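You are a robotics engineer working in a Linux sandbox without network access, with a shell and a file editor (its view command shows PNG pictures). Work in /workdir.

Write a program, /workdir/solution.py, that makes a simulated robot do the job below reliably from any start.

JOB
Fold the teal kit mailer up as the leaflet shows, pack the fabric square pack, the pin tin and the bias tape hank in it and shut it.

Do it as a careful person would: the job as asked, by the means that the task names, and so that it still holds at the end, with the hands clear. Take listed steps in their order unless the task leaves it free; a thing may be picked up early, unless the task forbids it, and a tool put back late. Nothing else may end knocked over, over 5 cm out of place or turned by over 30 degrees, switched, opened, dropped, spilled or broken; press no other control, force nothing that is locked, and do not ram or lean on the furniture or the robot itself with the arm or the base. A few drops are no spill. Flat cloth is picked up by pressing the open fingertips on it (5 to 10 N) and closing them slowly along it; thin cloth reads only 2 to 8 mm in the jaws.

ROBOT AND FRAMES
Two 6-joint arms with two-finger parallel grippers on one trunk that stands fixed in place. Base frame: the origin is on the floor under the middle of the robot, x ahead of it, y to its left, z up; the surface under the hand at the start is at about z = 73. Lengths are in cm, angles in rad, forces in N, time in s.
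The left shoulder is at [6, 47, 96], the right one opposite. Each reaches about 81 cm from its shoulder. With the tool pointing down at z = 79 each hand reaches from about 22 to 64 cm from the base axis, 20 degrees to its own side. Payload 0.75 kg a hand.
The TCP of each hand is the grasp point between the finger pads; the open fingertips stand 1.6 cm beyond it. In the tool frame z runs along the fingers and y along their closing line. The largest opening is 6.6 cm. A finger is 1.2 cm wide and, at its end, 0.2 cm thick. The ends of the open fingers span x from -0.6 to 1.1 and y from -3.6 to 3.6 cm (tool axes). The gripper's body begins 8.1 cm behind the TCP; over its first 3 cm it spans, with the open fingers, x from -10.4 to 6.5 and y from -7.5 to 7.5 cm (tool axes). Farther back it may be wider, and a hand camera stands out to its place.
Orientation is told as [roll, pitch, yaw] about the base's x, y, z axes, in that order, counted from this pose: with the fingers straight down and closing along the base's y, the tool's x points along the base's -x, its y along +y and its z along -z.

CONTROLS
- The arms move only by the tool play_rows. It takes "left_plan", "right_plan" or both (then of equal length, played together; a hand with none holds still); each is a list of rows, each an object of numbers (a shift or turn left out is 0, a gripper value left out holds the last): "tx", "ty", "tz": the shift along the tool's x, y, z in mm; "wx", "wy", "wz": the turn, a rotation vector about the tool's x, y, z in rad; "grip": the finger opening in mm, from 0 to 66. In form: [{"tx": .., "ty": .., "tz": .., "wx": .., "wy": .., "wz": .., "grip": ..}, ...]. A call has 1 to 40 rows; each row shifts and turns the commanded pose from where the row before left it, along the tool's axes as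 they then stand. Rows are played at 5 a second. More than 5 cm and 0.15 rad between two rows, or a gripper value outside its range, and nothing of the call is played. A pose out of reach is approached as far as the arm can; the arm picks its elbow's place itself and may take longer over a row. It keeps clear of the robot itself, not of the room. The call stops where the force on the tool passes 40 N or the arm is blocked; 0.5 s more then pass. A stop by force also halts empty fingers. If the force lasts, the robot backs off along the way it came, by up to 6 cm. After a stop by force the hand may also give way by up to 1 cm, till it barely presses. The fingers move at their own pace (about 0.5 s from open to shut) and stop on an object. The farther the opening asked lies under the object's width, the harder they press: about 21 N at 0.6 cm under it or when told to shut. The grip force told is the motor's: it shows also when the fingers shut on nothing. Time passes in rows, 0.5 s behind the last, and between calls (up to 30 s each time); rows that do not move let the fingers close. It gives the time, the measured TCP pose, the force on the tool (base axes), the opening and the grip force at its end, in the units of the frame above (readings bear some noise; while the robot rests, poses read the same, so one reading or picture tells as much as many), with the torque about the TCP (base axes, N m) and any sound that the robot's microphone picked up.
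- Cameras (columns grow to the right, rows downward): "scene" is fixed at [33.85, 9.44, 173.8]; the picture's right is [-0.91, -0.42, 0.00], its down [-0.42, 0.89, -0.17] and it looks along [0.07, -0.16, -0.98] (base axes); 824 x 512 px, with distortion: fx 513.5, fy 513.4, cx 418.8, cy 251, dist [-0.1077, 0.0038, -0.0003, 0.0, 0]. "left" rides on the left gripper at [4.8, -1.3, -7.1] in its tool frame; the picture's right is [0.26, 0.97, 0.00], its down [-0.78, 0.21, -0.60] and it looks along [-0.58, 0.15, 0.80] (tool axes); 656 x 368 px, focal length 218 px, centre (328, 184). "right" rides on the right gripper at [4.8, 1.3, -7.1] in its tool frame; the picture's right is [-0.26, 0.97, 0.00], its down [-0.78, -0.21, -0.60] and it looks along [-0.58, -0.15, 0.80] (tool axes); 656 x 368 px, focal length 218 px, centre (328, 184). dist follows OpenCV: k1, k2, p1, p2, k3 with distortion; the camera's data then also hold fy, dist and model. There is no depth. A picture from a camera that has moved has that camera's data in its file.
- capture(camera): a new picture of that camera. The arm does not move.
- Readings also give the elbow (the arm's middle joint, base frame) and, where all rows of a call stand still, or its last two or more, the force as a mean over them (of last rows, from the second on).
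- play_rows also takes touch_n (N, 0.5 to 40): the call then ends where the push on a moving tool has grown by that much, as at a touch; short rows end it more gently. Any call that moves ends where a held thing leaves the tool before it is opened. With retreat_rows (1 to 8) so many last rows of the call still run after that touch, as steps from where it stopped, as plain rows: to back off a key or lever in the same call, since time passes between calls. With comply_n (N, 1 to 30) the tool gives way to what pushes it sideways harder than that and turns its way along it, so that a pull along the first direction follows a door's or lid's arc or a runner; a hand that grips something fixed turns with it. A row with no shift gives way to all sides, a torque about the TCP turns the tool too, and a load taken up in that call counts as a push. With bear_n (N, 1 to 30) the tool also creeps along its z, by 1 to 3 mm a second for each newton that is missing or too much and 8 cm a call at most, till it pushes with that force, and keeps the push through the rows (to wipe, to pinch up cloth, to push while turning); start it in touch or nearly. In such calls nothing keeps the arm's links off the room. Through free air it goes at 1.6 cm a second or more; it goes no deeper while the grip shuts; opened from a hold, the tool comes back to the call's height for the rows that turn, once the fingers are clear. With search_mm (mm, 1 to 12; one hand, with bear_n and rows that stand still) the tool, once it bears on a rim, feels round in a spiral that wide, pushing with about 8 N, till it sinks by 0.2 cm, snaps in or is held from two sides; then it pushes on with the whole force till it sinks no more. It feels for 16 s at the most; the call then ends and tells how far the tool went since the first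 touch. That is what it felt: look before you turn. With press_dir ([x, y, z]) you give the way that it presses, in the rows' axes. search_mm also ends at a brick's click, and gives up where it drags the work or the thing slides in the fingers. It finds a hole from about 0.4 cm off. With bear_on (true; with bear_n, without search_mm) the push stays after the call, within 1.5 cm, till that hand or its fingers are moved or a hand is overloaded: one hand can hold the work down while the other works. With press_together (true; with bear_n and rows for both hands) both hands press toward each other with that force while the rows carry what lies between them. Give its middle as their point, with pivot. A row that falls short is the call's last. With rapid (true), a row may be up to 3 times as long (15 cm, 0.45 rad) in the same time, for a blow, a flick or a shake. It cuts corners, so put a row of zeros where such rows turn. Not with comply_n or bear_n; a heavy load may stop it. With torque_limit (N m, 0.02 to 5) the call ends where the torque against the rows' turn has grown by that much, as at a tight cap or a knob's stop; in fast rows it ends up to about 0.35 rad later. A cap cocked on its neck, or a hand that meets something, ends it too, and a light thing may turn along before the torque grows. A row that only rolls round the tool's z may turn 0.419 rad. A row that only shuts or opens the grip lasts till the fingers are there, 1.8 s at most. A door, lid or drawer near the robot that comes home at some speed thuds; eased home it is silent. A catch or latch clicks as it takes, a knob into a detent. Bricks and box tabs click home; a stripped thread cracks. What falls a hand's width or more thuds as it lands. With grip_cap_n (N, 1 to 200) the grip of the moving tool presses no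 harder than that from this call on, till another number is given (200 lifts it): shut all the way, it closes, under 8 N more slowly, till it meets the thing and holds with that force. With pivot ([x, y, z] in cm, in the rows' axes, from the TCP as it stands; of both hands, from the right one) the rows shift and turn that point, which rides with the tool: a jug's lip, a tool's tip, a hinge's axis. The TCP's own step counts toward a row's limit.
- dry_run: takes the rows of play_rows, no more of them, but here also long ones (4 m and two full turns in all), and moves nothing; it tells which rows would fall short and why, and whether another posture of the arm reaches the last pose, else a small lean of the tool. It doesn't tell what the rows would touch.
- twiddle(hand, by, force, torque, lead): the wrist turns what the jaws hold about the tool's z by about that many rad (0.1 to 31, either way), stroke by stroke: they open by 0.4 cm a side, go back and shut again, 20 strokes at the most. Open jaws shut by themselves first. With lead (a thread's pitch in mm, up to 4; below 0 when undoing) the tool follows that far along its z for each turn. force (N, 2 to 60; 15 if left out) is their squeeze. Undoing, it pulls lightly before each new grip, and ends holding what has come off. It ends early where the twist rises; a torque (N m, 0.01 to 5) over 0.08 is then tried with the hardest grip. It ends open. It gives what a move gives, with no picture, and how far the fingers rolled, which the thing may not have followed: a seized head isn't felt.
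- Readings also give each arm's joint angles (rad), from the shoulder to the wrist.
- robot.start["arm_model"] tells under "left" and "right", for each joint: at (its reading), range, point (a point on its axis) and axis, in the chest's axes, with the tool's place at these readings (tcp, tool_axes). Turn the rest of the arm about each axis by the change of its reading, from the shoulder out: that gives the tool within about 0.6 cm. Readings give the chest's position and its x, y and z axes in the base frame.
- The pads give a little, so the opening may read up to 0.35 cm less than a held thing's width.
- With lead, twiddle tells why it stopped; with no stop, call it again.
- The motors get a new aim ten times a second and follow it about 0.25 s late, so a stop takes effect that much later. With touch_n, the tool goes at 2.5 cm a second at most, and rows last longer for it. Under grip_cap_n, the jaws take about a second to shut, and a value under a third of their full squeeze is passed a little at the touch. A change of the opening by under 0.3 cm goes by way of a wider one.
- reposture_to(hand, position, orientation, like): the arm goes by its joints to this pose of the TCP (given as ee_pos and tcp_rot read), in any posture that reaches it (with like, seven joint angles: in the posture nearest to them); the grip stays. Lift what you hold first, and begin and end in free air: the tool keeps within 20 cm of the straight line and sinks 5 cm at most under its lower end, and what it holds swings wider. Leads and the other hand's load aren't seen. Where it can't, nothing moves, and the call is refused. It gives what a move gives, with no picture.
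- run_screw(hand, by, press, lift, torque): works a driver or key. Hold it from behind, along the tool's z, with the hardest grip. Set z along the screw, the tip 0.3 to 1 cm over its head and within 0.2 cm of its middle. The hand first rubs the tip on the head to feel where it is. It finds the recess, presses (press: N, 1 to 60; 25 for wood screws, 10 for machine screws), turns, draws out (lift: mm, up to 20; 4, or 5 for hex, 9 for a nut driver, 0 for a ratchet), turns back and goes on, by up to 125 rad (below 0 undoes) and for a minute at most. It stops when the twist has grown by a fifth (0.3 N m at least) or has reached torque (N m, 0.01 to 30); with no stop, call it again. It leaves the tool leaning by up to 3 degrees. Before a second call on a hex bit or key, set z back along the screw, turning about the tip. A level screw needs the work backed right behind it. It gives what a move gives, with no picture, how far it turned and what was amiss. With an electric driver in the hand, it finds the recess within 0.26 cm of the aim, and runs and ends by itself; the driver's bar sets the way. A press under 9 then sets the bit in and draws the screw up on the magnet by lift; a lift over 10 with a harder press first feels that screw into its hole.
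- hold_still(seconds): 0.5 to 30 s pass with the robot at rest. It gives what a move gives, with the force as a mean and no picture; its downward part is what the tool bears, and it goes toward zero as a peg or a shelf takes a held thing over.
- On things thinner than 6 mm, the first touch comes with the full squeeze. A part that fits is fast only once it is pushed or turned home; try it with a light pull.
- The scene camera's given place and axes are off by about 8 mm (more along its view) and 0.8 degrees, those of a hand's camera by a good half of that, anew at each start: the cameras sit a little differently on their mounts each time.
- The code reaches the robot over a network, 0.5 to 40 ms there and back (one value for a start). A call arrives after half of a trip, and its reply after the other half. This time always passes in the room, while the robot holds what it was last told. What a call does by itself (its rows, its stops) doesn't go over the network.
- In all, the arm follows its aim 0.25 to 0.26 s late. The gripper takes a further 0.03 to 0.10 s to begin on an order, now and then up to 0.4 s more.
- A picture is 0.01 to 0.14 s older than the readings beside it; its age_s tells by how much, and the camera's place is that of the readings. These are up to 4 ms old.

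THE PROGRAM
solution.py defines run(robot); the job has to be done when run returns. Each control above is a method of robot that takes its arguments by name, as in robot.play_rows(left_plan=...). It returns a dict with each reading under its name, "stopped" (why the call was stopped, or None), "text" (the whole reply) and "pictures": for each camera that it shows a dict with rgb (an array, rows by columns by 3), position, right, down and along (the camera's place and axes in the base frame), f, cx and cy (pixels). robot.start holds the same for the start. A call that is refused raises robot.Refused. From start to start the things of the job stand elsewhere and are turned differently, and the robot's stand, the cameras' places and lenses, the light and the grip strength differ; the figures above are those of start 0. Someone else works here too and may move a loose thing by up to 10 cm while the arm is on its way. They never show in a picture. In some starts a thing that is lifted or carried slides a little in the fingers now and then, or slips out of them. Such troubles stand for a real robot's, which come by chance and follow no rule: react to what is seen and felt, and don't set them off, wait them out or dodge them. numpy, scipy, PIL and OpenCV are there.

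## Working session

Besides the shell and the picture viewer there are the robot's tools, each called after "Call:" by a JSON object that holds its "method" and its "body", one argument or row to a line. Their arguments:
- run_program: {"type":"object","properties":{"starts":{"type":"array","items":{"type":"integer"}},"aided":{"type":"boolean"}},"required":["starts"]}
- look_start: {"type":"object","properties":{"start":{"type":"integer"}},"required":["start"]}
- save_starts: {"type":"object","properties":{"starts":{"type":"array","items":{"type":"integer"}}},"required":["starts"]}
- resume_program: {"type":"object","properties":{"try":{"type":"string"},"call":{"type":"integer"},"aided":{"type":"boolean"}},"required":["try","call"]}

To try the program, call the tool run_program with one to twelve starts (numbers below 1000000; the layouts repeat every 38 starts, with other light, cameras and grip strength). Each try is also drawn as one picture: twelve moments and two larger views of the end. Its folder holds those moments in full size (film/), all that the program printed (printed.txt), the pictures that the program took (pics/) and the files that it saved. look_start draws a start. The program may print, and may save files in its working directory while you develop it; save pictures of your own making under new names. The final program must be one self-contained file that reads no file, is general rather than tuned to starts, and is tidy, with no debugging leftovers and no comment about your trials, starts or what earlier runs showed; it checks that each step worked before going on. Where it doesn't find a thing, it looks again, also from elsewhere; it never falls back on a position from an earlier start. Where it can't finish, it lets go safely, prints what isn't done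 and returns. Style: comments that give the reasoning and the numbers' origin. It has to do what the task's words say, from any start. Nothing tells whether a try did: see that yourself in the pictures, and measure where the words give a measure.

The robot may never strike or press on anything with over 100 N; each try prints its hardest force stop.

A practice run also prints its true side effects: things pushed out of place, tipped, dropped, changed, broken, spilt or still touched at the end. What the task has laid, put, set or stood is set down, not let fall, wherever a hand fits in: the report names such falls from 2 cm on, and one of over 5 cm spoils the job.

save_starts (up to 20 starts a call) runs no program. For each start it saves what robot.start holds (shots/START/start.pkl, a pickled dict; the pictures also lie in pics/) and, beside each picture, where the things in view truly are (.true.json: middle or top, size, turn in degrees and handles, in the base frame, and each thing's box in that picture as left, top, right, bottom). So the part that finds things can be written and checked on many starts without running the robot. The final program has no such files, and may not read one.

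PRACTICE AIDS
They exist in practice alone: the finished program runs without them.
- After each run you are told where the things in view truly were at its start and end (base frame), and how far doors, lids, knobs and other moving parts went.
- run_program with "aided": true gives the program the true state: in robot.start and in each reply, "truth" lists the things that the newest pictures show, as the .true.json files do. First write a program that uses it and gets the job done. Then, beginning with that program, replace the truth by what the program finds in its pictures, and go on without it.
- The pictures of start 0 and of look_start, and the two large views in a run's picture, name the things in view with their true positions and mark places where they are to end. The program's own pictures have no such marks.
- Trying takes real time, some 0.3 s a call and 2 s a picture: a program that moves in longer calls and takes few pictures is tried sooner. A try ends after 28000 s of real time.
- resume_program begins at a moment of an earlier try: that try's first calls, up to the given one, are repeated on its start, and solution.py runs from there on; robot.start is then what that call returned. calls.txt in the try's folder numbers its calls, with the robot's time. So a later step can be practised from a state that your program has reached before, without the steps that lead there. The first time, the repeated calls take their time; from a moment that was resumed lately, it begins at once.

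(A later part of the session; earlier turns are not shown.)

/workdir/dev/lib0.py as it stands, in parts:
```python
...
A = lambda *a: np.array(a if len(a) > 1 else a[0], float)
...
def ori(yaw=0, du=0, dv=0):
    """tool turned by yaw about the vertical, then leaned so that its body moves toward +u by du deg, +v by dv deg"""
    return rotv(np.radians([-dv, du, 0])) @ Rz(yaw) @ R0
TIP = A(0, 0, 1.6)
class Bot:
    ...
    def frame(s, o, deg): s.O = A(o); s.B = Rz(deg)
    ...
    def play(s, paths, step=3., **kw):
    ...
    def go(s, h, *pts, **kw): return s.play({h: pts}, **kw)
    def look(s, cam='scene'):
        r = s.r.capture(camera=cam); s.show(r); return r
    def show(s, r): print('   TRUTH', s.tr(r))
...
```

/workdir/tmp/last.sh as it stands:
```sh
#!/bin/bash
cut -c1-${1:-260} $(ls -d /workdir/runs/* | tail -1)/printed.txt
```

View /workdir/tmp/a.png

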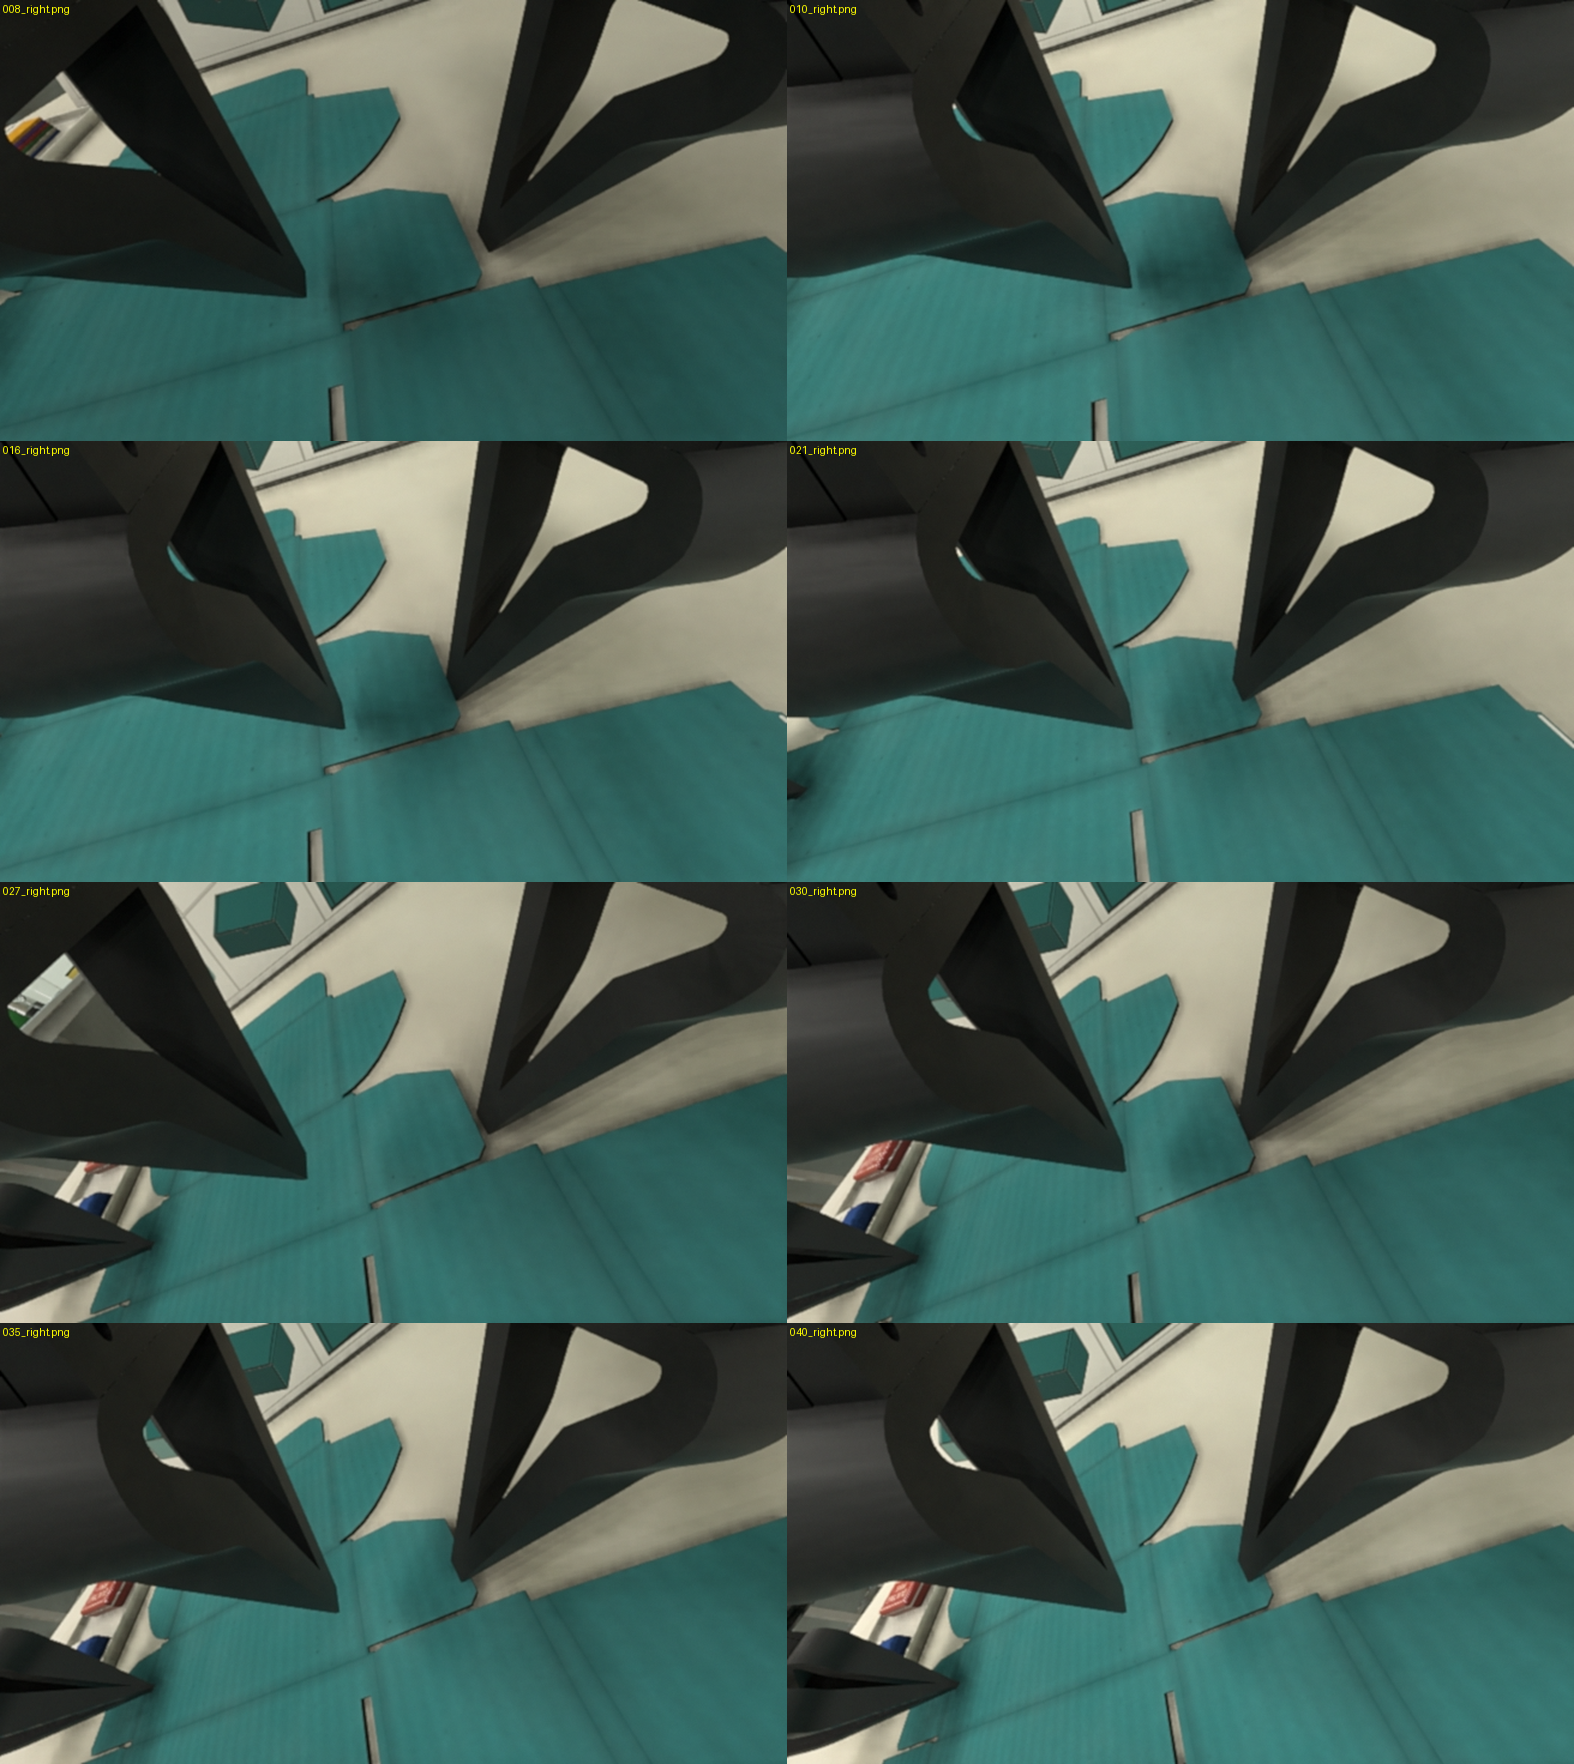

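```bash
cd /workdir; for r in 010 011 012; do echo == $r; cut -c1-200 runs/${r}_start16/printed.txt; done; head -30 runs/011_start16/calls.txt | cut -c1-250; ls runs/011_start16
```

```text
== 010
3.0 l [ 2.  7. 12.] err [0.01 0.44 0.09] rot [0. 0. 0.] F [-5.79  9.82  2.  ] g 0.01
3.0 r [ -0.  -24.5  10. ] err [0.47 0.63 0.36] rot [ 1. -1.  0.] F [1.31 0.13 5.  ] g 6.62
4.4 l [2. 7. 2.] err [ 0.27 -0.16  0.32] rot [-0. -0.  0.] F [-1.61  1.69  3.2 ] g 0.01
4.4 r [ -0.  -24.5   2. ] err [0.04 0.68 0.38] rot [1. 0. 0.] F [-4.59  0.34  5.2 ] g 6.62
5.7 l [ 2.   7.  -0.8] err [ 0.37 -0.41  1.53] rot [-1. -0.  0.] F [-6.09  9.93 17.8 ] g 0.01
6.7 r [ -0.  -24.5   0.6] err [-0.05  0.66  0.31] rot [1. 0. 0.] F [-5.17  0.77  4.7 ] g 6.62
7.4 r [ -0.  -24.5   0.2] err [-0.05  0.67  0.32] rot [1. 0. 0.] F [-5.2   0.07  5.3 ] g 6.62
8.1 r [ -0.  -24.5  -0.1] err [-0.    0.66  0.41] rot [1. 0. 0.] F [-5.81 -0.1   4.8 ] g 6.62
8.9 r [ -0.  -24.5  -0.3] err [0.01 0.65 0.58] rot [1. 0. 0.] F [-4.91 -2.05 10.  ] g 6.57
10.4 r [  0.  -22.   -0.3] err [ 0.79 -0.86  0.58] rot [ 1. -0. -2.] F [ -5.95 -12.21  16.1 ] g 6.57
   TRUTH box [ 0.09 -0.2   0.1 ] yaw 3.0 tilt 0 | 
11.8 r [ -0.  -21.9   0.6] err [ 0.59 -0.61 -0.28] rot [ 0.  0. -2.] F [ 2.07 -8.32 -6.6 ] g 6.61
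   TRUTH box [ 0.09 -0.2   0.1 ] yaw 3.0 tilt 0 | 
13.0 r [ -0.  -21.3   1.5] err [ 0.72 -1.14 -0.55] rot [-0.  0. -2.] F [  2.96 -10.37  -7.4 ] g 6.61
   TRUTH box [ 0.19 -0.21  0.1 ] yaw 3.0 tilt 0 | right inner wall=3 right wall top=3 
14.5 r [  0. -19.   1.] err [ 1.02 -2.43 -0.24] rot [-1.  0. -3.] F [ -7.26 -20.15   6.3 ] g 6.61
   TRUTH box [0.75 0.86 0.1 ] yaw 2.0 tilt 0 | right inner wall=2 right wall top=2 
17.1 r [  0.  -14.5   0.5] err [ 1.35 -3.79 -0.19] rot [-1.  1. -4.] F [-1.45 -0.83  0.  ] g 6.56 stopped in row 10 (right hand): the force on the tool passed its limit at 40 N (the readings are from 
   TRUTH box [1.81 4.01 0.1 ] yaw 0.0 tilt 0 | 
19.3 r [ -0.   -12.84   3.69] err [-0.37 -0.46 -0.7 ] rot [-1.  1. -0.] F [-1.91 -2.1  -5.5 ] g 6.61
   TRUTH box [1.93 6.31 0.2 ] yaw -3.0 tilt 0 | right outer wall=1 
20.9 r [-0.   -9.3   5.15] err [-0.36 -0.36 -0.58] rot [-1.  0.  0.] F [-1.74 -2.61 -4.5 ] g 6.61
   TRUTH box [1.93 6.31 0.2 ] yaw -3.0 tilt 0 | right outer wall=1 
24.5 r [ -0. -24.   4.] err [ 0.17  0.25 -0.21] rot [-0. -0. -0.] F [ 4.43  2.37 -4.8 ] g 6.61
   TRUTH box [1.93 6.31 0.1 ] yaw -3.0 tilt 0 | right outer wall=1 
   TRUTH box [1.93 6.31 0.1 ] yaw -3.0 tilt 0 | right outer wall=1 
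== 011
3.0 l [ 2.  7. 12.] err [0.08 0.47 0.08] rot [1. 0. 1.] F [-5.6   9.71  1.9 ] g 0.01
3.0 r [ -0.  -24.5  10. ] err [0.45 0.68 0.41] rot [ 1. -1. -0.] F [1.23 0.54 5.  ] g 6.62
4.4 l [2. 7. 2.] err [ 0.4  -0.23  0.43] rot [-0. -0. -0.] F [ 0.63 -1.33  3.3 ] g 0.01
4.4 r [ -0.  -24.5   2. ] err [-0.02  0.73  0.39] rot [1. 0. 0.] F [-4.98  0.56  5.3 ] g 6.62
5.7 l [ 2.   7.  -0.8] err [ 0.42 -0.34  1.52] rot [-1. -0. -0.] F [-6.45 10.75 18.1 ] g 0.01
7.0 r [ -0.   -24.5   -0.15] err [-0.08  0.69  0.43] rot [1. 0. 0.] F [-5.17 -1.13  7.3 ] g 6.61
8.6 r [  0.   -22.    -0.15] err [ 0.64 -0.7   0.45] rot [ 1. -0. -2.] F [-3.45 -4.63  4.  ] g 6.57
   TRUTH box [ 0.09 -0.2   0.1 ] yaw 3.0 tilt 0 | 
11.2 r [  0.  -21.2   3. ] err [ 0.59 -0.83 -0.26] rot [ 0.  0. -2.] F [ 5.34 -8.89 -5.2 ] g 6.59
   TRUTH box [ 0.19 -0.21  0.1 ] yaw 3.0 tilt 0 | right inner wall=11 right wall top=11 
12.7 r [ -0.  -24.5   2.5] err [0.39 0.64 0.35] rot [ 1. -1.  0.] F [2.59 1.57 1.4 ] g 6.59
   TRUTH box [ 0.09 -0.2   0.1 ] yaw 3.0 tilt 0 | 
15.7 r [  0. -19.   0.] err [ 1.03 -2.81  0.32] rot [-0.  0. -4.] F [0.12 0.39 0.1 ] g 6.58 stopped in row 11 (right hand): the force on the tool passed its limit at 40 N (the readings are from after 
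   TRUTH box [0.93 0.55 0.1 ] yaw 4.0 tilt 0 | 
18.3 r [  0.  -14.5   0. ] err [ 1.06 -2.58  0.4 ] rot [ 0. -0. -2.] F [1.42 2.33 0.6 ] g 6.59 stopped in row 10 (right hand): the force on the tool passed its limit at 40 N (the readings are from aft
   TRUTH box [2.28 5.29 0.2 ] yaw -1.0 tilt 0 | 
20.5 r [ -0.   -12.84   3.69] err [-0.48 -0.6  -0.91] rot [-1.  1. -0.] F [-1.9 -1.9 -7. ] g 6.59
   TRUTH box [2.38 7.19 0.2 ] yaw -4.0 tilt 0 | 
22.0 r [-0.   -9.3   5.15] err [-0.42 -0.73 -0.82] rot [-1.  1.  0.] F [-2.32 -2.28 -4.2 ] g 6.59
   TRUTH box [2.38 7.19 0.2 ] yaw -4.0 tilt 0 | 
25.6 r [ -0. -24.   4.] err [-0.01  0.05 -0.14] rot [-0.  0. -0.] F [ 5.28  1.33 -4.8 ] g 6.59
   TRUTH box [2.38 7.19 0.1 ] yaw -4.0 tilt 0 | 
   TRUTH box [2.38 7.19 0.1 ] yaw -4.0 tilt 0 | 
== 012
3.0 l [-1.  8. 12.] err [0.22 0.56 0.17] rot [0. 0. 1.] F [-4.61  9.45  2.1 ] g 0.01
3.0 r [ -8.  -16.5  10. ] err [0.42 0.6  0.47] rot [ 1. -1.  0.] F [0.46 1.18 5.5 ] g 6.62
4.3 l [-1.  8.  2.] err [ 0.52 -0.13  0.41] rot [-0. -0.  0.] F [-0.44  1.12  3.3 ] g 0.01
4.3 r [ -8.  -16.5   2. ] err [0.32 0.47 0.37] rot [ 0. -0.  0.] F [-1.17  0.66  4.9 ] g 6.62
5.6 l [-1.   8.  -0.8] err [ 0.6  -0.36  1.55] rot [-1. -1.  0.] F [-4.34  8.94 19.  ] g 0.01
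7.0 r [ -8.   -16.5   -0.15] err [0.04 0.28 0.43] rot [ 0. -0. -0.] F [-4.36 -4.88 10.7 ] g 6.58
8.6 r [ -8.   -13.6   -0.15] err [ 0.34 -2.25  0.43] rot [-0.  0. -1.] F [0.41 0.18 0.8 ] g 6.55 stopped in row 6 (right hand): the force on the tool passed its limit at 40 N (the readings are from af
   TRUTH box [ 0.09 -0.2   0.1 ] yaw 3.0 tilt 0 | 
10.7 r [ -8.  -12.9   2.4] err [-0.29 -0.59 -0.57] rot [-0.  1. -1.] F [-1.78 -1.51 -7.5 ] g 6.63
   TRUTH box [ 0.09 -0.2   0.1 ] yaw 3.0 tilt 0 | 
12.5 r [ -8.   -11.25   4.05] err [-0.38 -0.74 -0.6 ] rot [-0.  1. -0.] F [-1.03 -2.55 -5.7 ] g 6.63
   TRUTH box [ 0.09 -0.2   0.1 ] yaw 3.0 tilt 0 | 
14.2 r [ -8. -16.   6.] err [-0.15 -0.01 -0.11] rot [-0.  0. -0.] F [ 4.4   3.77 -7.5 ] g 6.63
   TRUTH box [ 0.09 -0.2   0.1 ] yaw 3.0 tilt 0 | 
   TRUTH box [ 0.09 -0.2   0.1 ] yaw 3.0 tilt 0 | 
21.8 r [ -8.  -16.5  -0.1] err [-0.36 -0.12  0.35] rot [ 0.  1. -0.] F [ -5.97 -10.8   22.8 ] g 6.52
22.9 r [ -8.  -12.7  -0.1] err [-0.36 -3.9   0.38] rot [ 0.  1. -1.] F [-0.88 -1.46  2.4 ] g 6.55 stopped in row 4 (right hand): the force on the tool passed its limit at 58 N (the readings are from a
   TRUTH box [ 0.09 -0.2   0.1 ] yaw 3.0 tilt 0 | 
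26.1 r [-8.   -9.    3.65] err [-0.26 -0.44 -0.59] rot [-0.  0.  0.] F [-2.57 -3.17 -3.2 ] g 6.6
   TRUTH box [ 0.09 -0.2   0.1 ] yaw 3.0 tilt 0 | 
28.3 r [ -8. -16.   4.] err [-0.08  0.06 -0.32] rot [-0.  0.  0.] F [ 4.61  3.86 -6.3 ] g 6.6
   TRUTH box [ 0.09 -0.2   0.1 ] yaw 3.0 tilt 0 | 
31.5 r [-8.   -6.75  2.83] err [-0.12 -0.52 -0.09] rot [-0.  0.  0.] F [-3.07 -5.15  4.6 ] g 6.6
   TRUTH box [ 0.09 -0.2   0.1 ] yaw 3.0 tilt 0 | 
34.0 r [ -8. -16.   4.] err [ 0.01  0.05 -0.34] rot [-0.  0.  0.] F [ 3.93  4.2  -6.  ] g 6.6
   TRUTH box [ 0.09 -0.2   0.1 ] yaw 3.0 tilt 0 | 
   TRUTH box [ 0.09 -0.2   0.1 ] yaw 3.0 tilt 0 | 
   TRUTH box [ 0.09 -0.2   0.1 ] yaw 3.0 tilt 0 | 
1 3.0 s play_rows
2 4.4 s play_rows
3 5.7 s play_rows
4 7.0 s play_rows
5 8.6 s play_rows
6 8.6 s capture
7 11.2 s play_rows
8 11.2 s capture
9 12.7 s play_rows
10 12.8 s capture
11 15.7 s play_rows
12 15.8 s capture
13 18.3 s play_rows
14 18.3 s capture
15 20.5 s play_rows
16 20.5 s capture
17 22.0 s play_rows
18 22.1 s capture
19 25.6 s play_rows
20 25.6 s capture
21 31.2 s hold_still
22 31.2 s capture
calls.txt
film
film.png
pics
printed.txt
solution.py
```

```bash
cd /workdir; cat > dev/e1.py <<'E'
def run(robot):
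    b = Bot(robot); b.frame([33.5, -4.7, 73], 3)
    RL = ori(90, 0, 20); U = 8.0
    b.play({'left': [([8, 7.5, 12], RL, 0)], 'right': [([U, -15.3, 10], ori(0, 0, -45), 66)]})
    b.go('left', ([8, 7.5, 2],)); b.go('left', ([8, 7.5, -1.6],), step=.7); b.look('right')
    for lean in (48, 25):
        print('-----', lean)
        RR = ori(0, 0, -lean); b.pt['right'] = A(0, -3.4, 1.6)
        b.go('right', ([U, -15.7, 4], RR, 66)); b.go('right', ([U, -15.7, 1.5],))
        b.go('right', ([U, -15.7, -.3],), step=.7); b.look('right')
        b.go('right', ([U + .2, -14.3, 0],), ([U + .4, -13.2, .5],), step=.4); b.look('right')
        for a in (10, 20, 35, 50, 65):
            c, s = np.cos(np.radians(a)), np.sin(np.radians(a))
            b.go('right', ([U + .5, -9.3 - 3.9 * c, .7 + 4.2 * s],), step=.5)
        b.look('right')
        b.go('right', ([U, -16, 7],), step=1); b.look('right')
        robot.hold_still(seconds=5); b.look('right')
E
cat dev/lib0.py dev/e1.py > solution.py
```

```text
(no output)
```

Call:
{"method": "run_program", "body": {
  "starts": [16],
  "aided": true
}}

```text
start 16: the program ran to its end; ended at 42 s after 36 calls; force stops 0; side effects: kit box back is still touched; picture: runs/017_start16/film.png
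truly, at the start (base frame, cm): teal kit mailer middle [33.5, -4.7, 73.1], turned -87.0 degrees; fabric square pack middle [61.9, 16.8, 74.2], turned 91.0 degrees; teal kit mailer inside top [33.9, -4.6, 73.3], turned -87.0 degrees; pin tin middle [54.1, 17.6, 74.2], turned 82.0 degrees; bias tape hank middle [46.6, 17.3, 74.2], turned 90.0 degrees; teal kit mailer right outer wall middle [34.2, -17.1, 73.1], turned to -0.0 degrees (shut 90.0, open 0.0); teal kit mailer right wall top middle [34.4, -20.6, 73.1], turned to 0.0 degrees (shut 90.0, open 0.0); teal kit mailer right front ear middle [25.5, -16.6, 73.1], turned to -0.0 degrees (shut 90.0, open 0.0); teal kit mailer right back ear middle [42.8, -15.7, 73.1], turned to 0.0 degrees (shut 90.0, open 0.0); teal kit mailer front wall middle [24.7, -5.1, 73.1], turned to 0.0 degrees (shut 90.0, open 0.0); teal kit mailer back wall middle [42.3, -4.2, 73.1], turned to -0.0 degrees (shut 90.0, open 0.0); teal kit mailer left inner wall middle [32.4, 14.7, 73.1], turned to 0.0 degrees (shut 90.0, open 0.0); teal kit mailer left wall top middle [32.6, 11.3, 73.1], turned to 0.0 degrees (shut 90.0, open 0.0); teal kit mailer right inner wall middle [34.6, -24.1, 73.1], turned to 0.0 degrees (shut 90.0, open 0.0); teal kit mailer left outer wall middle [32.8, 7.8, 73.1], turned to -0.0 degrees (shut 90.0, open 0.0); teal kit mailer left front ear middle [24.2, 6.3, 73.1], turned to -0.0 degrees (shut 90.0, open 0.0)
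truly, at the end (base frame, cm): teal kit mailer middle [34.3, -5.5, 73.2], turned -85.0 degrees; fabric square pack middle [61.9, 16.8, 74.2], turned 91.0 degrees; teal kit mailer inside top [34.7, -5.5, 73.3], turned -85.0 degrees; pin tin middle [54.1, 17.6, 74.2], turned 82.0 degrees; bias tape hank middle [46.6, 17.3, 74.2], turned 90.0 degrees; teal kit mailer left back ear middle [41.9, 6.7, 73.2], turned to 0.5 degrees (shut 90.0, open 0.0); teal kit mailer right back ear middle [43.9, -15.9, 74.4], turned to 29.7 degrees (shut 90.0, open 0.0); teal kit mailer back wall middle [43.1, -4.7, 73.1], turned to 0.0 degrees (shut 90.0, open 0.0); teal kit mailer left lid wing middle [50.8, 6.5, 73.2], turned to 0.4 degrees (shut 90.0, open 0.0); teal kit mailer left outer wall middle [33.2, 7.0, 73.2], turned to 0.3 degrees (shut 90.0, open 0.0); teal kit mailer right outer wall middle [35.4, -18.0, 73.2], turned to -0.0 degrees (shut 90.0, open 0.0); teal kit mailer left wall top middle [32.9, 10.4, 73.2], turned to -0.0 degrees (shut 90.0, open 0.0); teal kit mailer right wall top middle [35.7, -21.4, 73.2], turned to 0.0 degrees (shut 90.0, open 0.0); teal kit mailer lid middle [51.7, -4.0, 73.1], turned to 0.1 degrees (shut 90.0, open 0.0); teal kit mailer right inner wall middle [36.0, -24.8, 73.2], turned to 0.0 degrees (shut 90.0, open 0.0); teal kit mailer left inner wall middle [32.6, 13.8, 73.2], turned to -0.0 degrees (shut 90.0, open 0.0)
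truly, parts that move: teal kit mailer right outer wall turns from 90 (shut) to 0 (open) degrees: -0 at the start, -0 to 0.1 on the way, -0 at the end; teal kit mailer right wall top turns from 90 (shut) to 0 (open) degrees: 0 at the start, 0 to 0 on the way, 0 at the end; teal kit mailer right front ear turns from 90 (shut) to 0 (open) degrees: -0 at the start, -0 to -0 on the way, -0 at the end; teal kit mailer right back ear turns from 90 (shut) to 0 (open) degrees: 0 at the start, 0 to 63.9 on the way, 29.7 at the end; teal kit mailer front wall turns from 90 (shut) to 0 (open) degrees: 0 at the start, 0 to 0 on the way, 0 at the end; teal kit mailer back wall turns from 90 (shut) to 0 (open) degrees: -0 at the start, -0 to -0 on the way, 0 at the end; teal kit mailer left inner wall turns from 90 (shut) to 0 (open) degrees: 0 at the start, 0 to 0 on the way, -0 at the end; teal kit mailer left wall top turns from 90 (shut) to 0 (open) degrees: 0 at the start, 0 to 0 on the way, -0 at the end
 
   TRUTH |B [ 0.5 -0.6  0.2] 4 0| 
12.3 r [  8.5  -13.14   1.43] err [ 0.41 -1.45 -0.98] rot [-0.  1. -2.] F [-1.21 -5.84 -6.  ] g 6.62 |B [ 0.5 -0.6  0.2] 4 0| RBE=2 
13.2 r [  8.5  -12.96   2.14] err [ 0.45 -1.55 -1.03] rot [-1.  1. -2.] F [ 0.83 -7.05 -6.4 ] g 6.62 |B [ 0.5 -0.6  0.2] 4 0| RBE=9 
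14.3 r [  8.5  -12.49   3.11] err [ 0.52 -1.82 -1.14] rot [-1.  1. -2.] F [-0.37 -8.89 -5.3 ] g 6.62 |B [ 0.6 -0.6  0.2] 4 0| RBE=18 
15.5 r [  8.5  -11.81   3.92] err [ 0.71 -2.08 -1.01] rot [-1.  1. -2.] F [ -3.67 -12.73  -1.  ] g 6.62 |B [ 0.7 -0.7  0.2] 5 0| RBE=30 
16.6 r [  8.5  -10.95   4.51] err [ 0.89 -1.79 -0.22] rot [-0.  1. -2.] F [ -7.14 -12.04   5.4 ] g 6.62 |B [ 0.7 -0.7  0.2] 5 0| RBE=49 
   TRUTH |B [ 0.7 -0.7  0.2] 5 0| RBE=50 
18.4 r [  8. -16.   7.] err [ 0.02  0.52 -0.39] rot [ 0.  1. -0.] F [ 8.03  4.19 -5.3 ] g 6.62 |B [ 0.7 -0.7  0.2] 5 0| RBE=21 
   TRUTH |B [ 0.7 -0.7  0.2] 5 0| RBE=21 
   TRUTH |B [ 0.8 -0.7  0.2] 5 0| RBE=21 
----- 25
25.3 r [  8.  -15.7   4. ] err [-0.12  0.21  0.23] rot [ 1.  0. -0.] F [-8.31 -3.77  1.5 ] g 6.62 |B [ 0.8 -0.7  0.2] 5 0| RBE=21 
26.0 r [  8.  -15.7   1.5] err [0.08 0.21 0.23] rot [ 0.  1. -0.] F [-7.82 -4.    3.8 ] g 6.62 |B [ 0.8 -0.7  0.2] 5 0| RBE=21 
27.4 r [  8.  -15.7  -0.3] err [0.15 0.28 0.43] rot [ 1.  0. -0.] F [-4.4  -3.67  8.8 ] g 6.62 |B [ 0.8 -0.7  0.2] 5 0| RBE=21 
   TRUTH |B [ 0.8 -0.7  0.2] 5 0| RBE=21 
29.6 r [  8.4 -13.2   0.5] err [ 0.11 -0.21  0.2 ] rot [ 0.  0. -0.] F [-8.29 -7.18  2.7 ] g 6.62 |B [ 0.8 -0.7  0.2] 5 0| RBE=26 
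   TRUTH |B [ 0.8 -0.7  0.2] 5 0| RBE=26 
30.5 r [  8.5  -13.14   1.43] err [-0.39 -0.33 -0.73] rot [-0.  1. -0.] F [-3.14 -2.54 -4.6 ] g 6.62 |B [ 0.8 -0.7  0.2] 5 0| RBE=26 
31.5 r [  8.5  -12.96   2.14] err [-0.45 -0.38 -0.91] rot [-0.  1. -0.] F [-1.32 -2.33 -6.6 ] g 6.62 |B [ 0.8 -0.8  0.2] 5 0| RBE=31 
32.6 r [  8.5  -12.49   3.11] err [-0.42 -0.35 -0.98] rot [-0.  1. -0.] F [-0.11 -2.1  -6.7 ] g 6.62 |B [ 0.8 -0.8  0.2] 5 0| RBE=41 
33.7 r [  8.5  -11.81   3.92] err [-0.4  -0.57 -1.08] rot [-0.  1. -0.] F [-1.38 -1.43 -7.3 ] g 6.62 |B [ 0.8 -0.8  0.2] 5 0| RBE=50 
34.9 r [  8.5  -10.95   4.51] err [-0.38 -0.48 -1.02] rot [-0.  1. -0.] F [-0.9  -1.96 -6.9 ] g 6.62 |B [ 0.8 -0.8  0.2] 5 0| RBE=64 
   TRUTH |B [ 0.8 -0.8  0.2] 5 0| RBE=64 
36.6 r [  8. -16.   7.] err [-0.05  0.24 -0.37] rot [ 0.  1. -0.] F [10.03  5.98 -4.  ] g 6.62 |B [ 0.8 -0.8  0.2] 5 0| RBE=30 
   TRUTH |B [ 0.8 -0.8  0.2] 5 0| RBE=30 
   TRUTH |B [ 0.8 -0.8  0.2] 5 0| RBE=30
```

```bash
cd /workdir; tmp/last.sh 170 | head -18; python3 tmp/mont.py - - 3 .9
```

```text
3.2 l [ 8.   7.5 12. ] err [-0.02  0.31  0.09] rot [ 0.  0. -0.] F [-7.09  9.88  1.9 ] g 0.01 |B [0.  0.  0.1] 3 0| 
3.2 r [  8.  -15.3  10. ] err [0.39 0.55 0.49] rot [ 1. -1. -0.] F [1.02 0.45 4.9 ] g 6.62 |B [0.  0.  0.1] 3 0| 
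4.5 l [8.  7.5 2. ] err [ 0.36 -0.23  0.44] rot [-0. -0.  0.] F [ 0.28 -0.42  3.3 ] g 0.01 |B [0.  0.  0.1] 3 0| 
6.3 l [ 8.   7.5 -1.6] err [ 0.6  -0.66  2.15] rot [-1. -0.  0.] F [-7.51  9.51 18.4 ] g 0.01 |B [ 0.3 -0.4  0.2] 3 0| 
   TRUTH |B [ 0.3 -0.4  0.2] 3 0| 
----- 48
7.2 r [  8.  -15.7   4. ] err [-0.06  0.24  0.2 ] rot [0. 0. 0.] F [-6.47 -3.17  4.4 ] g 6.62 |B [ 0.3 -0.4  0.2] 3 0| 
8.0 r [  8.  -15.7   1.5] err [-0.12  0.24  0.22] rot [ 0.  0. -0.] F [-6.36 -2.87  4.6 ] g 6.62 |B [ 0.3 -0.5  0.2] 3 0| 
9.1 r [  8.  -15.7  -0.3] err [-0.16  0.23  0.58] rot [ 1.  0. -0.] F [-9.76 -4.7  11.6 ] g 6.57 |B [ 0.3 -0.5  0.2] 3 0| 
   TRUTH |B [ 0.3 -0.5  0.2] 3 0| 
11.3 r [  8.4 -13.2   0.5] err [ 0.52 -1.39 -0.15] rot [-0.  0. -2.] F [-9.61 -9.41  4.5 ] g 6.62 |B [ 0.5 -0.6  0.2] 4 0| 
   TRUTH |B [ 0.5 -0.6  0.2] 4 0| 
12.3 r [  8.5  -13.14   1.43] err [ 0.41 -1.45 -0.98] rot [-0.  1. -2.] F [-1.21 -5.84 -6.  ] g 6.62 |B [ 0.5 -0.6  0.2] 4 0| RBE=2 
13.2 r [  8.5  -12.96   2.14] err [ 0.45 -1.55 -1.03] rot [-1.  1. -2.] F [ 0.83 -7.05 -6.4 ] g 6.62 |B [ 0.5 -0.6  0.2] 4 0| RBE=9 
14.3 r [  8.5  -12.49   3.11] err [ 0.52 -1.82 -1.14] rot [-1.  1. -2.] F [-0.37 -8.89 -5.3 ] g 6.62 |B [ 0.6 -0.6  0.2] 4 0| RBE=18 
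15.5 r [  8.5  -11.81   3.92] err [ 0.71 -2.08 -1.01] rot [-1.  1. -2.] F [ -3.67 -12.73  -1.  ] g 6.62 |B [ 0.7 -0.7  0.2] 5 0| RBE=30 
16.6 r [  8.5  -10.95   4.51] err [ 0.89 -1.79 -0.22] rot [-0.  1. -2.] F [ -7.14 -12.04   5.4 ] g 6.62 |B [ 0.7 -0.7  0.2] 5 0| RBE=49 
   TRUTH |B [ 0.7 -0.7  0.2] 5 0| RBE=50 
/workdir/runs/017_start16 11
```

```bash
cd /workdir; cat > dev/e1.py <<'E'
def run(robot):
    b = Bot(robot); b.frame([34.3, -5.5, 73], 5); U = 8.2
    b.pt['right'] = TIP
    def arc(a0, a1, r=3.6):
        out = []
        for a in np.linspace(a0, a1, int(abs(a1 - a0) / 12) + 2):
            c, s = np.cos(np.radians(a)), np.sin(np.radians(a))
            out.append(([U, -9. - r * c - .3 * s, .15 + r * s - .3 * c], ori(0, 0, -np.clip(130 - a, 10, 45)), 0))
        return out
    b.go('right', ([U, -16, 4], ori(0, 0, -45), 0), ([U, -15, 1.2],))
    a0 = 25
    for a, hold in ((95, 0), (95, 0), (95, 20), (120, 0), (145, 0), (165, 0), (178, 0), (178, 10)):
        print('--', a, hold)
        b.go('right', *arc(a0, a))
        if hold: b.last = robot.hold_still(seconds=hold); b.show(b.last)
        if a in (120, 165): b.look('right')
        a0 = max(25, a / 2 - 25)
        b.go('right', *arc(a, a0))
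    b.look('right')
    b.show(robot.hold_still(seconds=30)); b.show(robot.hold_still(seconds=30))
E
cat dev/lib0.py dev/e1.py > solution.py
```

```text
(no output)
```

Call:
{"method": "resume_program", "body": {
  "try": "017_start16",
  "call": 34,
  "aided": true
}}

```text
start 16: the program ran to its end; ended at 175 s after 24 calls; force stops 0; side effects: kit box back is still touched; picture: runs/018_start16/film.png
truly, at the start (base frame, cm): teal kit mailer middle [33.5, -4.7, 73.1], turned -87.0 degrees; fabric square pack middle [61.9, 16.8, 74.2], turned 91.0 degrees; teal kit mailer inside top [33.9, -4.6, 73.3], turned -87.0 degrees; pin tin middle [54.1, 17.6, 74.2], turned 82.0 degrees; bias tape hank middle [46.6, 17.3, 74.2], turned 90.0 degrees; teal kit mailer right outer wall middle [34.2, -17.1, 73.1], turned to -0.0 degrees (shut 90.0, open 0.0); teal kit mailer right wall top middle [34.4, -20.6, 73.1], turned to 0.0 degrees (shut 90.0, open 0.0); teal kit mailer right front ear middle [25.5, -16.6, 73.1], turned to -0.0 degrees (shut 90.0, open 0.0); teal kit mailer right back ear middle [42.8, -15.7, 73.1], turned to 0.0 degrees (shut 90.0, open 0.0); teal kit mailer front wall middle [24.7, -5.1, 73.1], turned to 0.0 degrees (shut 90.0, open 0.0); teal kit mailer back wall middle [42.3, -4.2, 73.1], turned to -0.0 degrees (shut 90.0, open 0.0); teal kit mailer left inner wall middle [32.4, 14.7, 73.1], turned to 0.0 degrees (shut 90.0, open 0.0); teal kit mailer left wall top middle [32.6, 11.3, 73.1], turned to 0.0 degrees (shut 90.0, open 0.0); teal kit mailer right inner wall middle [34.6, -24.1, 73.1], turned to 0.0 degrees (shut 90.0, open 0.0); teal kit mailer left outer wall middle [32.8, 7.8, 73.1], turned to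 -0.0 degrees (shut 90.0, open 0.0); teal kit mailer left front ear middle [24.2, 6.3, 73.1], turned to -0.0 degrees (shut 90.0, open 0.0)
truly, at the end (base frame, cm): teal kit mailer middle [34.5, -5.7, 73.2], turned -85.0 degrees; fabric square pack middle [61.9, 16.8, 74.2], turned 91.0 degrees; teal kit mailer inside top [34.9, -5.7, 73.3], turned -85.0 degrees; pin tin middle [54.1, 17.6, 74.2], turned 82.0 degrees; bias tape hank middle [46.6, 17.3, 74.2], turned 90.0 degrees; teal kit mailer left back ear middle [42.0, 6.6, 73.2], turned to 0.5 degrees (shut 90.0, open 0.0); teal kit mailer right back ear middle [43.9, -13.4, 75.6], turned to 99.2 degrees (shut 90.0, open 0.0); teal kit mailer back wall middle [43.3, -4.9, 73.1], turned to -0.0 degrees (shut 90.0, open 0.0); teal kit mailer right outer wall middle [35.7, -18.1, 73.2], turned to -0.0 degrees (shut 90.0, open 0.0); teal kit mailer left lid wing middle [50.9, 6.4, 73.2], turned to 0.4 degrees (shut 90.0, open 0.0); teal kit mailer left outer wall middle [33.3, 6.7, 73.2], turned to 0.2 degrees (shut 90.0, open 0.0); teal kit mailer right wall top middle [36.0, -21.6, 73.2], turned to 0.0 degrees (shut 90.0, open 0.0); teal kit mailer right lid wing middle [52.9, -14.5, 73.2], turned to 0.1 degrees (shut 90.0, open 0.0); teal kit mailer left wall top middle [33.0, 10.2, 73.2], turned to -0.0 degrees (shut 90.0, open 0.0); teal kit mailer right inner wall middle [36.3, -25.0, 73.2], turned to 0.0 degrees (shut 90.0, open 0.0); teal kit mailer lid middle [51.9, -4.1, 73.1], turned to 0.0 degrees (shut 90.0, open 0.0)
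truly, parts that move: teal kit mailer right outer wall turns from 90 (shut) to 0 (open) degrees: -0 at the start, -0 to 0.1 on the way, -0 at the end; teal kit mailer right wall top turns from 90 (shut) to 0 (open) degrees: 0 at the start, 0 to 0 on the way, 0 at the end; teal kit mailer right front ear turns from 90 (shut) to 0 (open) degrees: -0 at the start, -0 to -0 on the way, -0 at the end; teal kit mailer right back ear turns from 90 (shut) to 0 (open) degrees: 0 at the start, 0 to 165.4 on the way, 99.2 at the end; teal kit mailer front wall turns from 90 (shut) to 0 (open) degrees: 0 at the start, 0 to 0 on the way, 0 at the end; teal kit mailer back wall turns from 90 (shut) to 0 (open) degrees: -0 at the start, -0 to -0 on the way, -0 at the end; teal kit mailer left inner wall turns from 90 (shut) to 0 (open) degrees: 0 at the start, 0 to 0 on the way, -0 at the end; teal kit mailer left wall top turns from 90 (shut) to 0 (open) degrees: 0 at the start, 0 to 0 on the way, -0 at the end
 -0.] F [-7.3  -1.97  5.4 ] g 0.03 |B [0.  0.  0.2] 5 0| RBE=30 
-- 95 0
40.0 r [ 8.2  -8.99  3.76] err [-0.21 -0.68 -0.49] rot [-0.  1. -1.] F [-1.46 -1.78 -5.7 ] g 0.03 |B [0.  0.  0.2] 5 0| RBE=81 
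42.1 r [  8.2  -12.39   1.4 ] err [0.41 0.38 1.15] rot [ 0. -1. -0.] F [2.98 0.84 3.8 ] g 0.03 |B [0.  0.  0.2] 5 0| RBE=48 
-- 95 0
44.3 r [ 8.2  -8.99  3.76] err [-0.33 -0.59 -0.65] rot [-0.  1. -0.] F [-1.4  -2.19 -5.6 ] g 0.03 |B [0.  0.  0.2] 5 0| RBE=82 
46.4 r [  8.2  -12.39   1.4 ] err [0.26 0.36 1.03] rot [ 0. -1.  0.] F [1.8  1.05 3.3 ] g 0.03 |B [0.  0.  0.2] 5 0| RBE=48 
-- 95 20
48.5 r [ 8.2  -8.99  3.76] err [-0.26 -0.45 -0.51] rot [-0.  1. -0.] F [-1.5  -2.18 -5.  ] g 0.03 |B [0.  0.  0.2] 5 0| RBE=85 
   TRUTH |B [ 0.1 -0.1  0.2] 5 0| RBE=89 
71.2 r [  8.2  -12.39   1.4 ] err [0.29 0.35 0.96] rot [ 0. -1. -0.] F [-0.02  0.91  3.8 ] g 0.03 |B [ 0.1 -0.1  0.2] 5 0| RBE=51 
-- 120 0
74.2 r [ 8.2  -7.46  3.42] err [ 0.1  -0.41  0.45] rot [ 0. -0. -0.] F [-9.84 -6.97  3.5 ] g 0.03 |B [ 0.1 -0.1  0.2] 5 0| RBE=112 
   TRUTH |B [ 0.1 -0.1  0.2] 5 0| RBE=112 
77.2 r [  8.2  -12.12   1.97] err [0.36 0.34 1.02] rot [ 0. -1.  0.] F [1.4  1.08 3.3 ] g 0.03 |B [ 0.1 -0.1  0.2] 5 0| RBE=58 
-- 145 0
80.6 r [ 8.2  -6.22  2.46] err [ 0.17 -0.55  0.59] rot [ 0. -1. -0.] F [-8.49 -7.59  3.8 ] g 0.03 |B [ 0.1 -0.1  0.2] 5 0| RBE=132 
83.7 r [  8.2  -11.65   2.6 ] err [0.46 0.32 0.91] rot [ 0. -1.  0.] F [1.76 1.75 2.7 ] g 0.03 |B [ 0.1 -0.1  0.2] 5 0| RBE=68 
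-- 165 0
87.0 r [ 8.2  -5.6   1.37] err [ 0.2  -0.41  0.63] rot [-0. -0.  0.] F [-8.75 -7.06  4.6 ] g 0.03 |B [ 0.1 -0.1  0.2] 5 0| RBE=152 
   TRUTH |B [ 0.1 -0.1  0.2] 5 0| RBE=153 
90.2 r [  8.2  -11.19   3.03] err [0.46 0.35 1.12] rot [ 0. -1. -0.] F [1.96 1.74 2.1 ] g 0.03 |B [ 0.1 -0.1  0.2] 5 0| RBE=79 
-- 178 0
93.8 r [ 8.2  -5.41  0.58] err [ 0.1  -0.26  0.8 ] rot [-0. -1. -0.] F [-7.06 -7.31  3.8 ] g 0.03 |B [ 0.1 -0.1  0.2] 5 0| RBE=164 
97.1 r [  8.2  -10.85   3.25] err [0.33 0.44 0.99] rot [ 0. -1. -0.] F [2.04 1.53 2.5 ] g 0.03 |B [ 0.1 -0.1  0.2] 5 0| RBE=87 
-- 178 10
100.4 r [ 8.2  -5.41  0.58] err [ 0.12 -0.32  0.76] rot [ 0. -1.  0.] F [-7.79 -6.45  3.7 ] g 0.03 |B [ 0.1 -0.1  0.2] 5 0| RBE=164 
   TRUTH |B [ 0.1 -0.1  0.2] 5 0| RBE=165 
114.3 r [  8.2  -10.85   3.25] err [0.43 0.33 1.06] rot [ 0. -1. -0.] F [1.52 1.27 4.  ] g 0.03 |B [ 0.1 -0.1  0.2] 5 0| RBE=99 
   TRUTH |B [ 0.1 -0.1  0.2] 5 0| RBE=99 
   TRUTH |B [ 0.2 -0.2  0.2] 5 0| RBE=99 
   TRUTH |B [ 0.2 -0.2  0.2] 5 0| RBE=99
```

```bash
cd /workdir; tmp/last.sh 170 | head -18; cat runs/017_start16/calls.txt | tail -5
```

```text
37.9 r [  8.2 -15.    1.2] err [ 0.06 -0.04  0.75] rot [ 0. -0. -0.] F [-7.3  -1.97  5.4 ] g 0.03 |B [0.  0.  0.2] 5 0| RBE=30 
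-- 95 0
40.0 r [ 8.2  -8.99  3.76] err [-0.21 -0.68 -0.49] rot [-0.  1. -1.] F [-1.46 -1.78 -5.7 ] g 0.03 |B [0.  0.  0.2] 5 0| RBE=81 
42.1 r [  8.2  -12.39   1.4 ] err [0.41 0.38 1.15] rot [ 0. -1. -0.] F [2.98 0.84 3.8 ] g 0.03 |B [0.  0.  0.2] 5 0| RBE=48 
-- 95 0
44.3 r [ 8.2  -8.99  3.76] err [-0.33 -0.59 -0.65] rot [-0.  1. -0.] F [-1.4  -2.19 -5.6 ] g 0.03 |B [0.  0.  0.2] 5 0| RBE=82 
46.4 r [  8.2  -12.39   1.4 ] err [0.26 0.36 1.03] rot [ 0. -1.  0.] F [1.8  1.05 3.3 ] g 0.03 |B [0.  0.  0.2] 5 0| RBE=48 
-- 95 20
48.5 r [ 8.2  -8.99  3.76] err [-0.26 -0.45 -0.51] rot [-0.  1. -0.] F [-1.5  -2.18 -5.  ] g 0.03 |B [0.  0.  0.2] 5 0| RBE=85 
   TRUTH |B [ 0.1 -0.1  0.2] 5 0| RBE=89 
71.2 r [  8.2  -12.39   1.4 ] err [0.29 0.35 0.96] rot [ 0. -1. -0.] F [-0.02  0.91  3.8 ] g 0.03 |B [ 0.1 -0.1  0.2] 5 0| RBE=51 
-- 120 0
74.2 r [ 8.2  -7.46  3.42] err [ 0.1  -0.41  0.45] rot [ 0. -0. -0.] F [-9.84 -6.97  3.5 ] g 0.03 |B [ 0.1 -0.1  0.2] 5 0| RBE=112 
   TRUTH |B [ 0.1 -0.1  0.2] 5 0| RBE=112 
77.2 r [  8.2  -12.12   1.97] err [0.36 0.34 1.02] rot [ 0. -1.  0.] F [1.4  1.08 3.3 ] g 0.03 |B [ 0.1 -0.1  0.2] 5 0| RBE=58 
-- 145 0
80.6 r [ 8.2  -6.22  2.46] err [ 0.17 -0.55  0.59] rot [ 0. -1. -0.] F [-8.49 -7.59  3.8 ] g 0.03 |B [ 0.1 -0.1  0.2] 5 0| RBE=132 
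83.7 r [  8.2  -11.65   2.6 ] err [0.46 0.32 0.91] rot [ 0. -1.  0.] F [1.76 1.75 2.7 ] g 0.03 |B [ 0.1 -0.1  0.2] 5 0| RBE=68 
32 34.9 s capture
33 36.6 s play_rows
34 36.7 s capture
35 42.2 s hold_still
36 42.2 s capture
```

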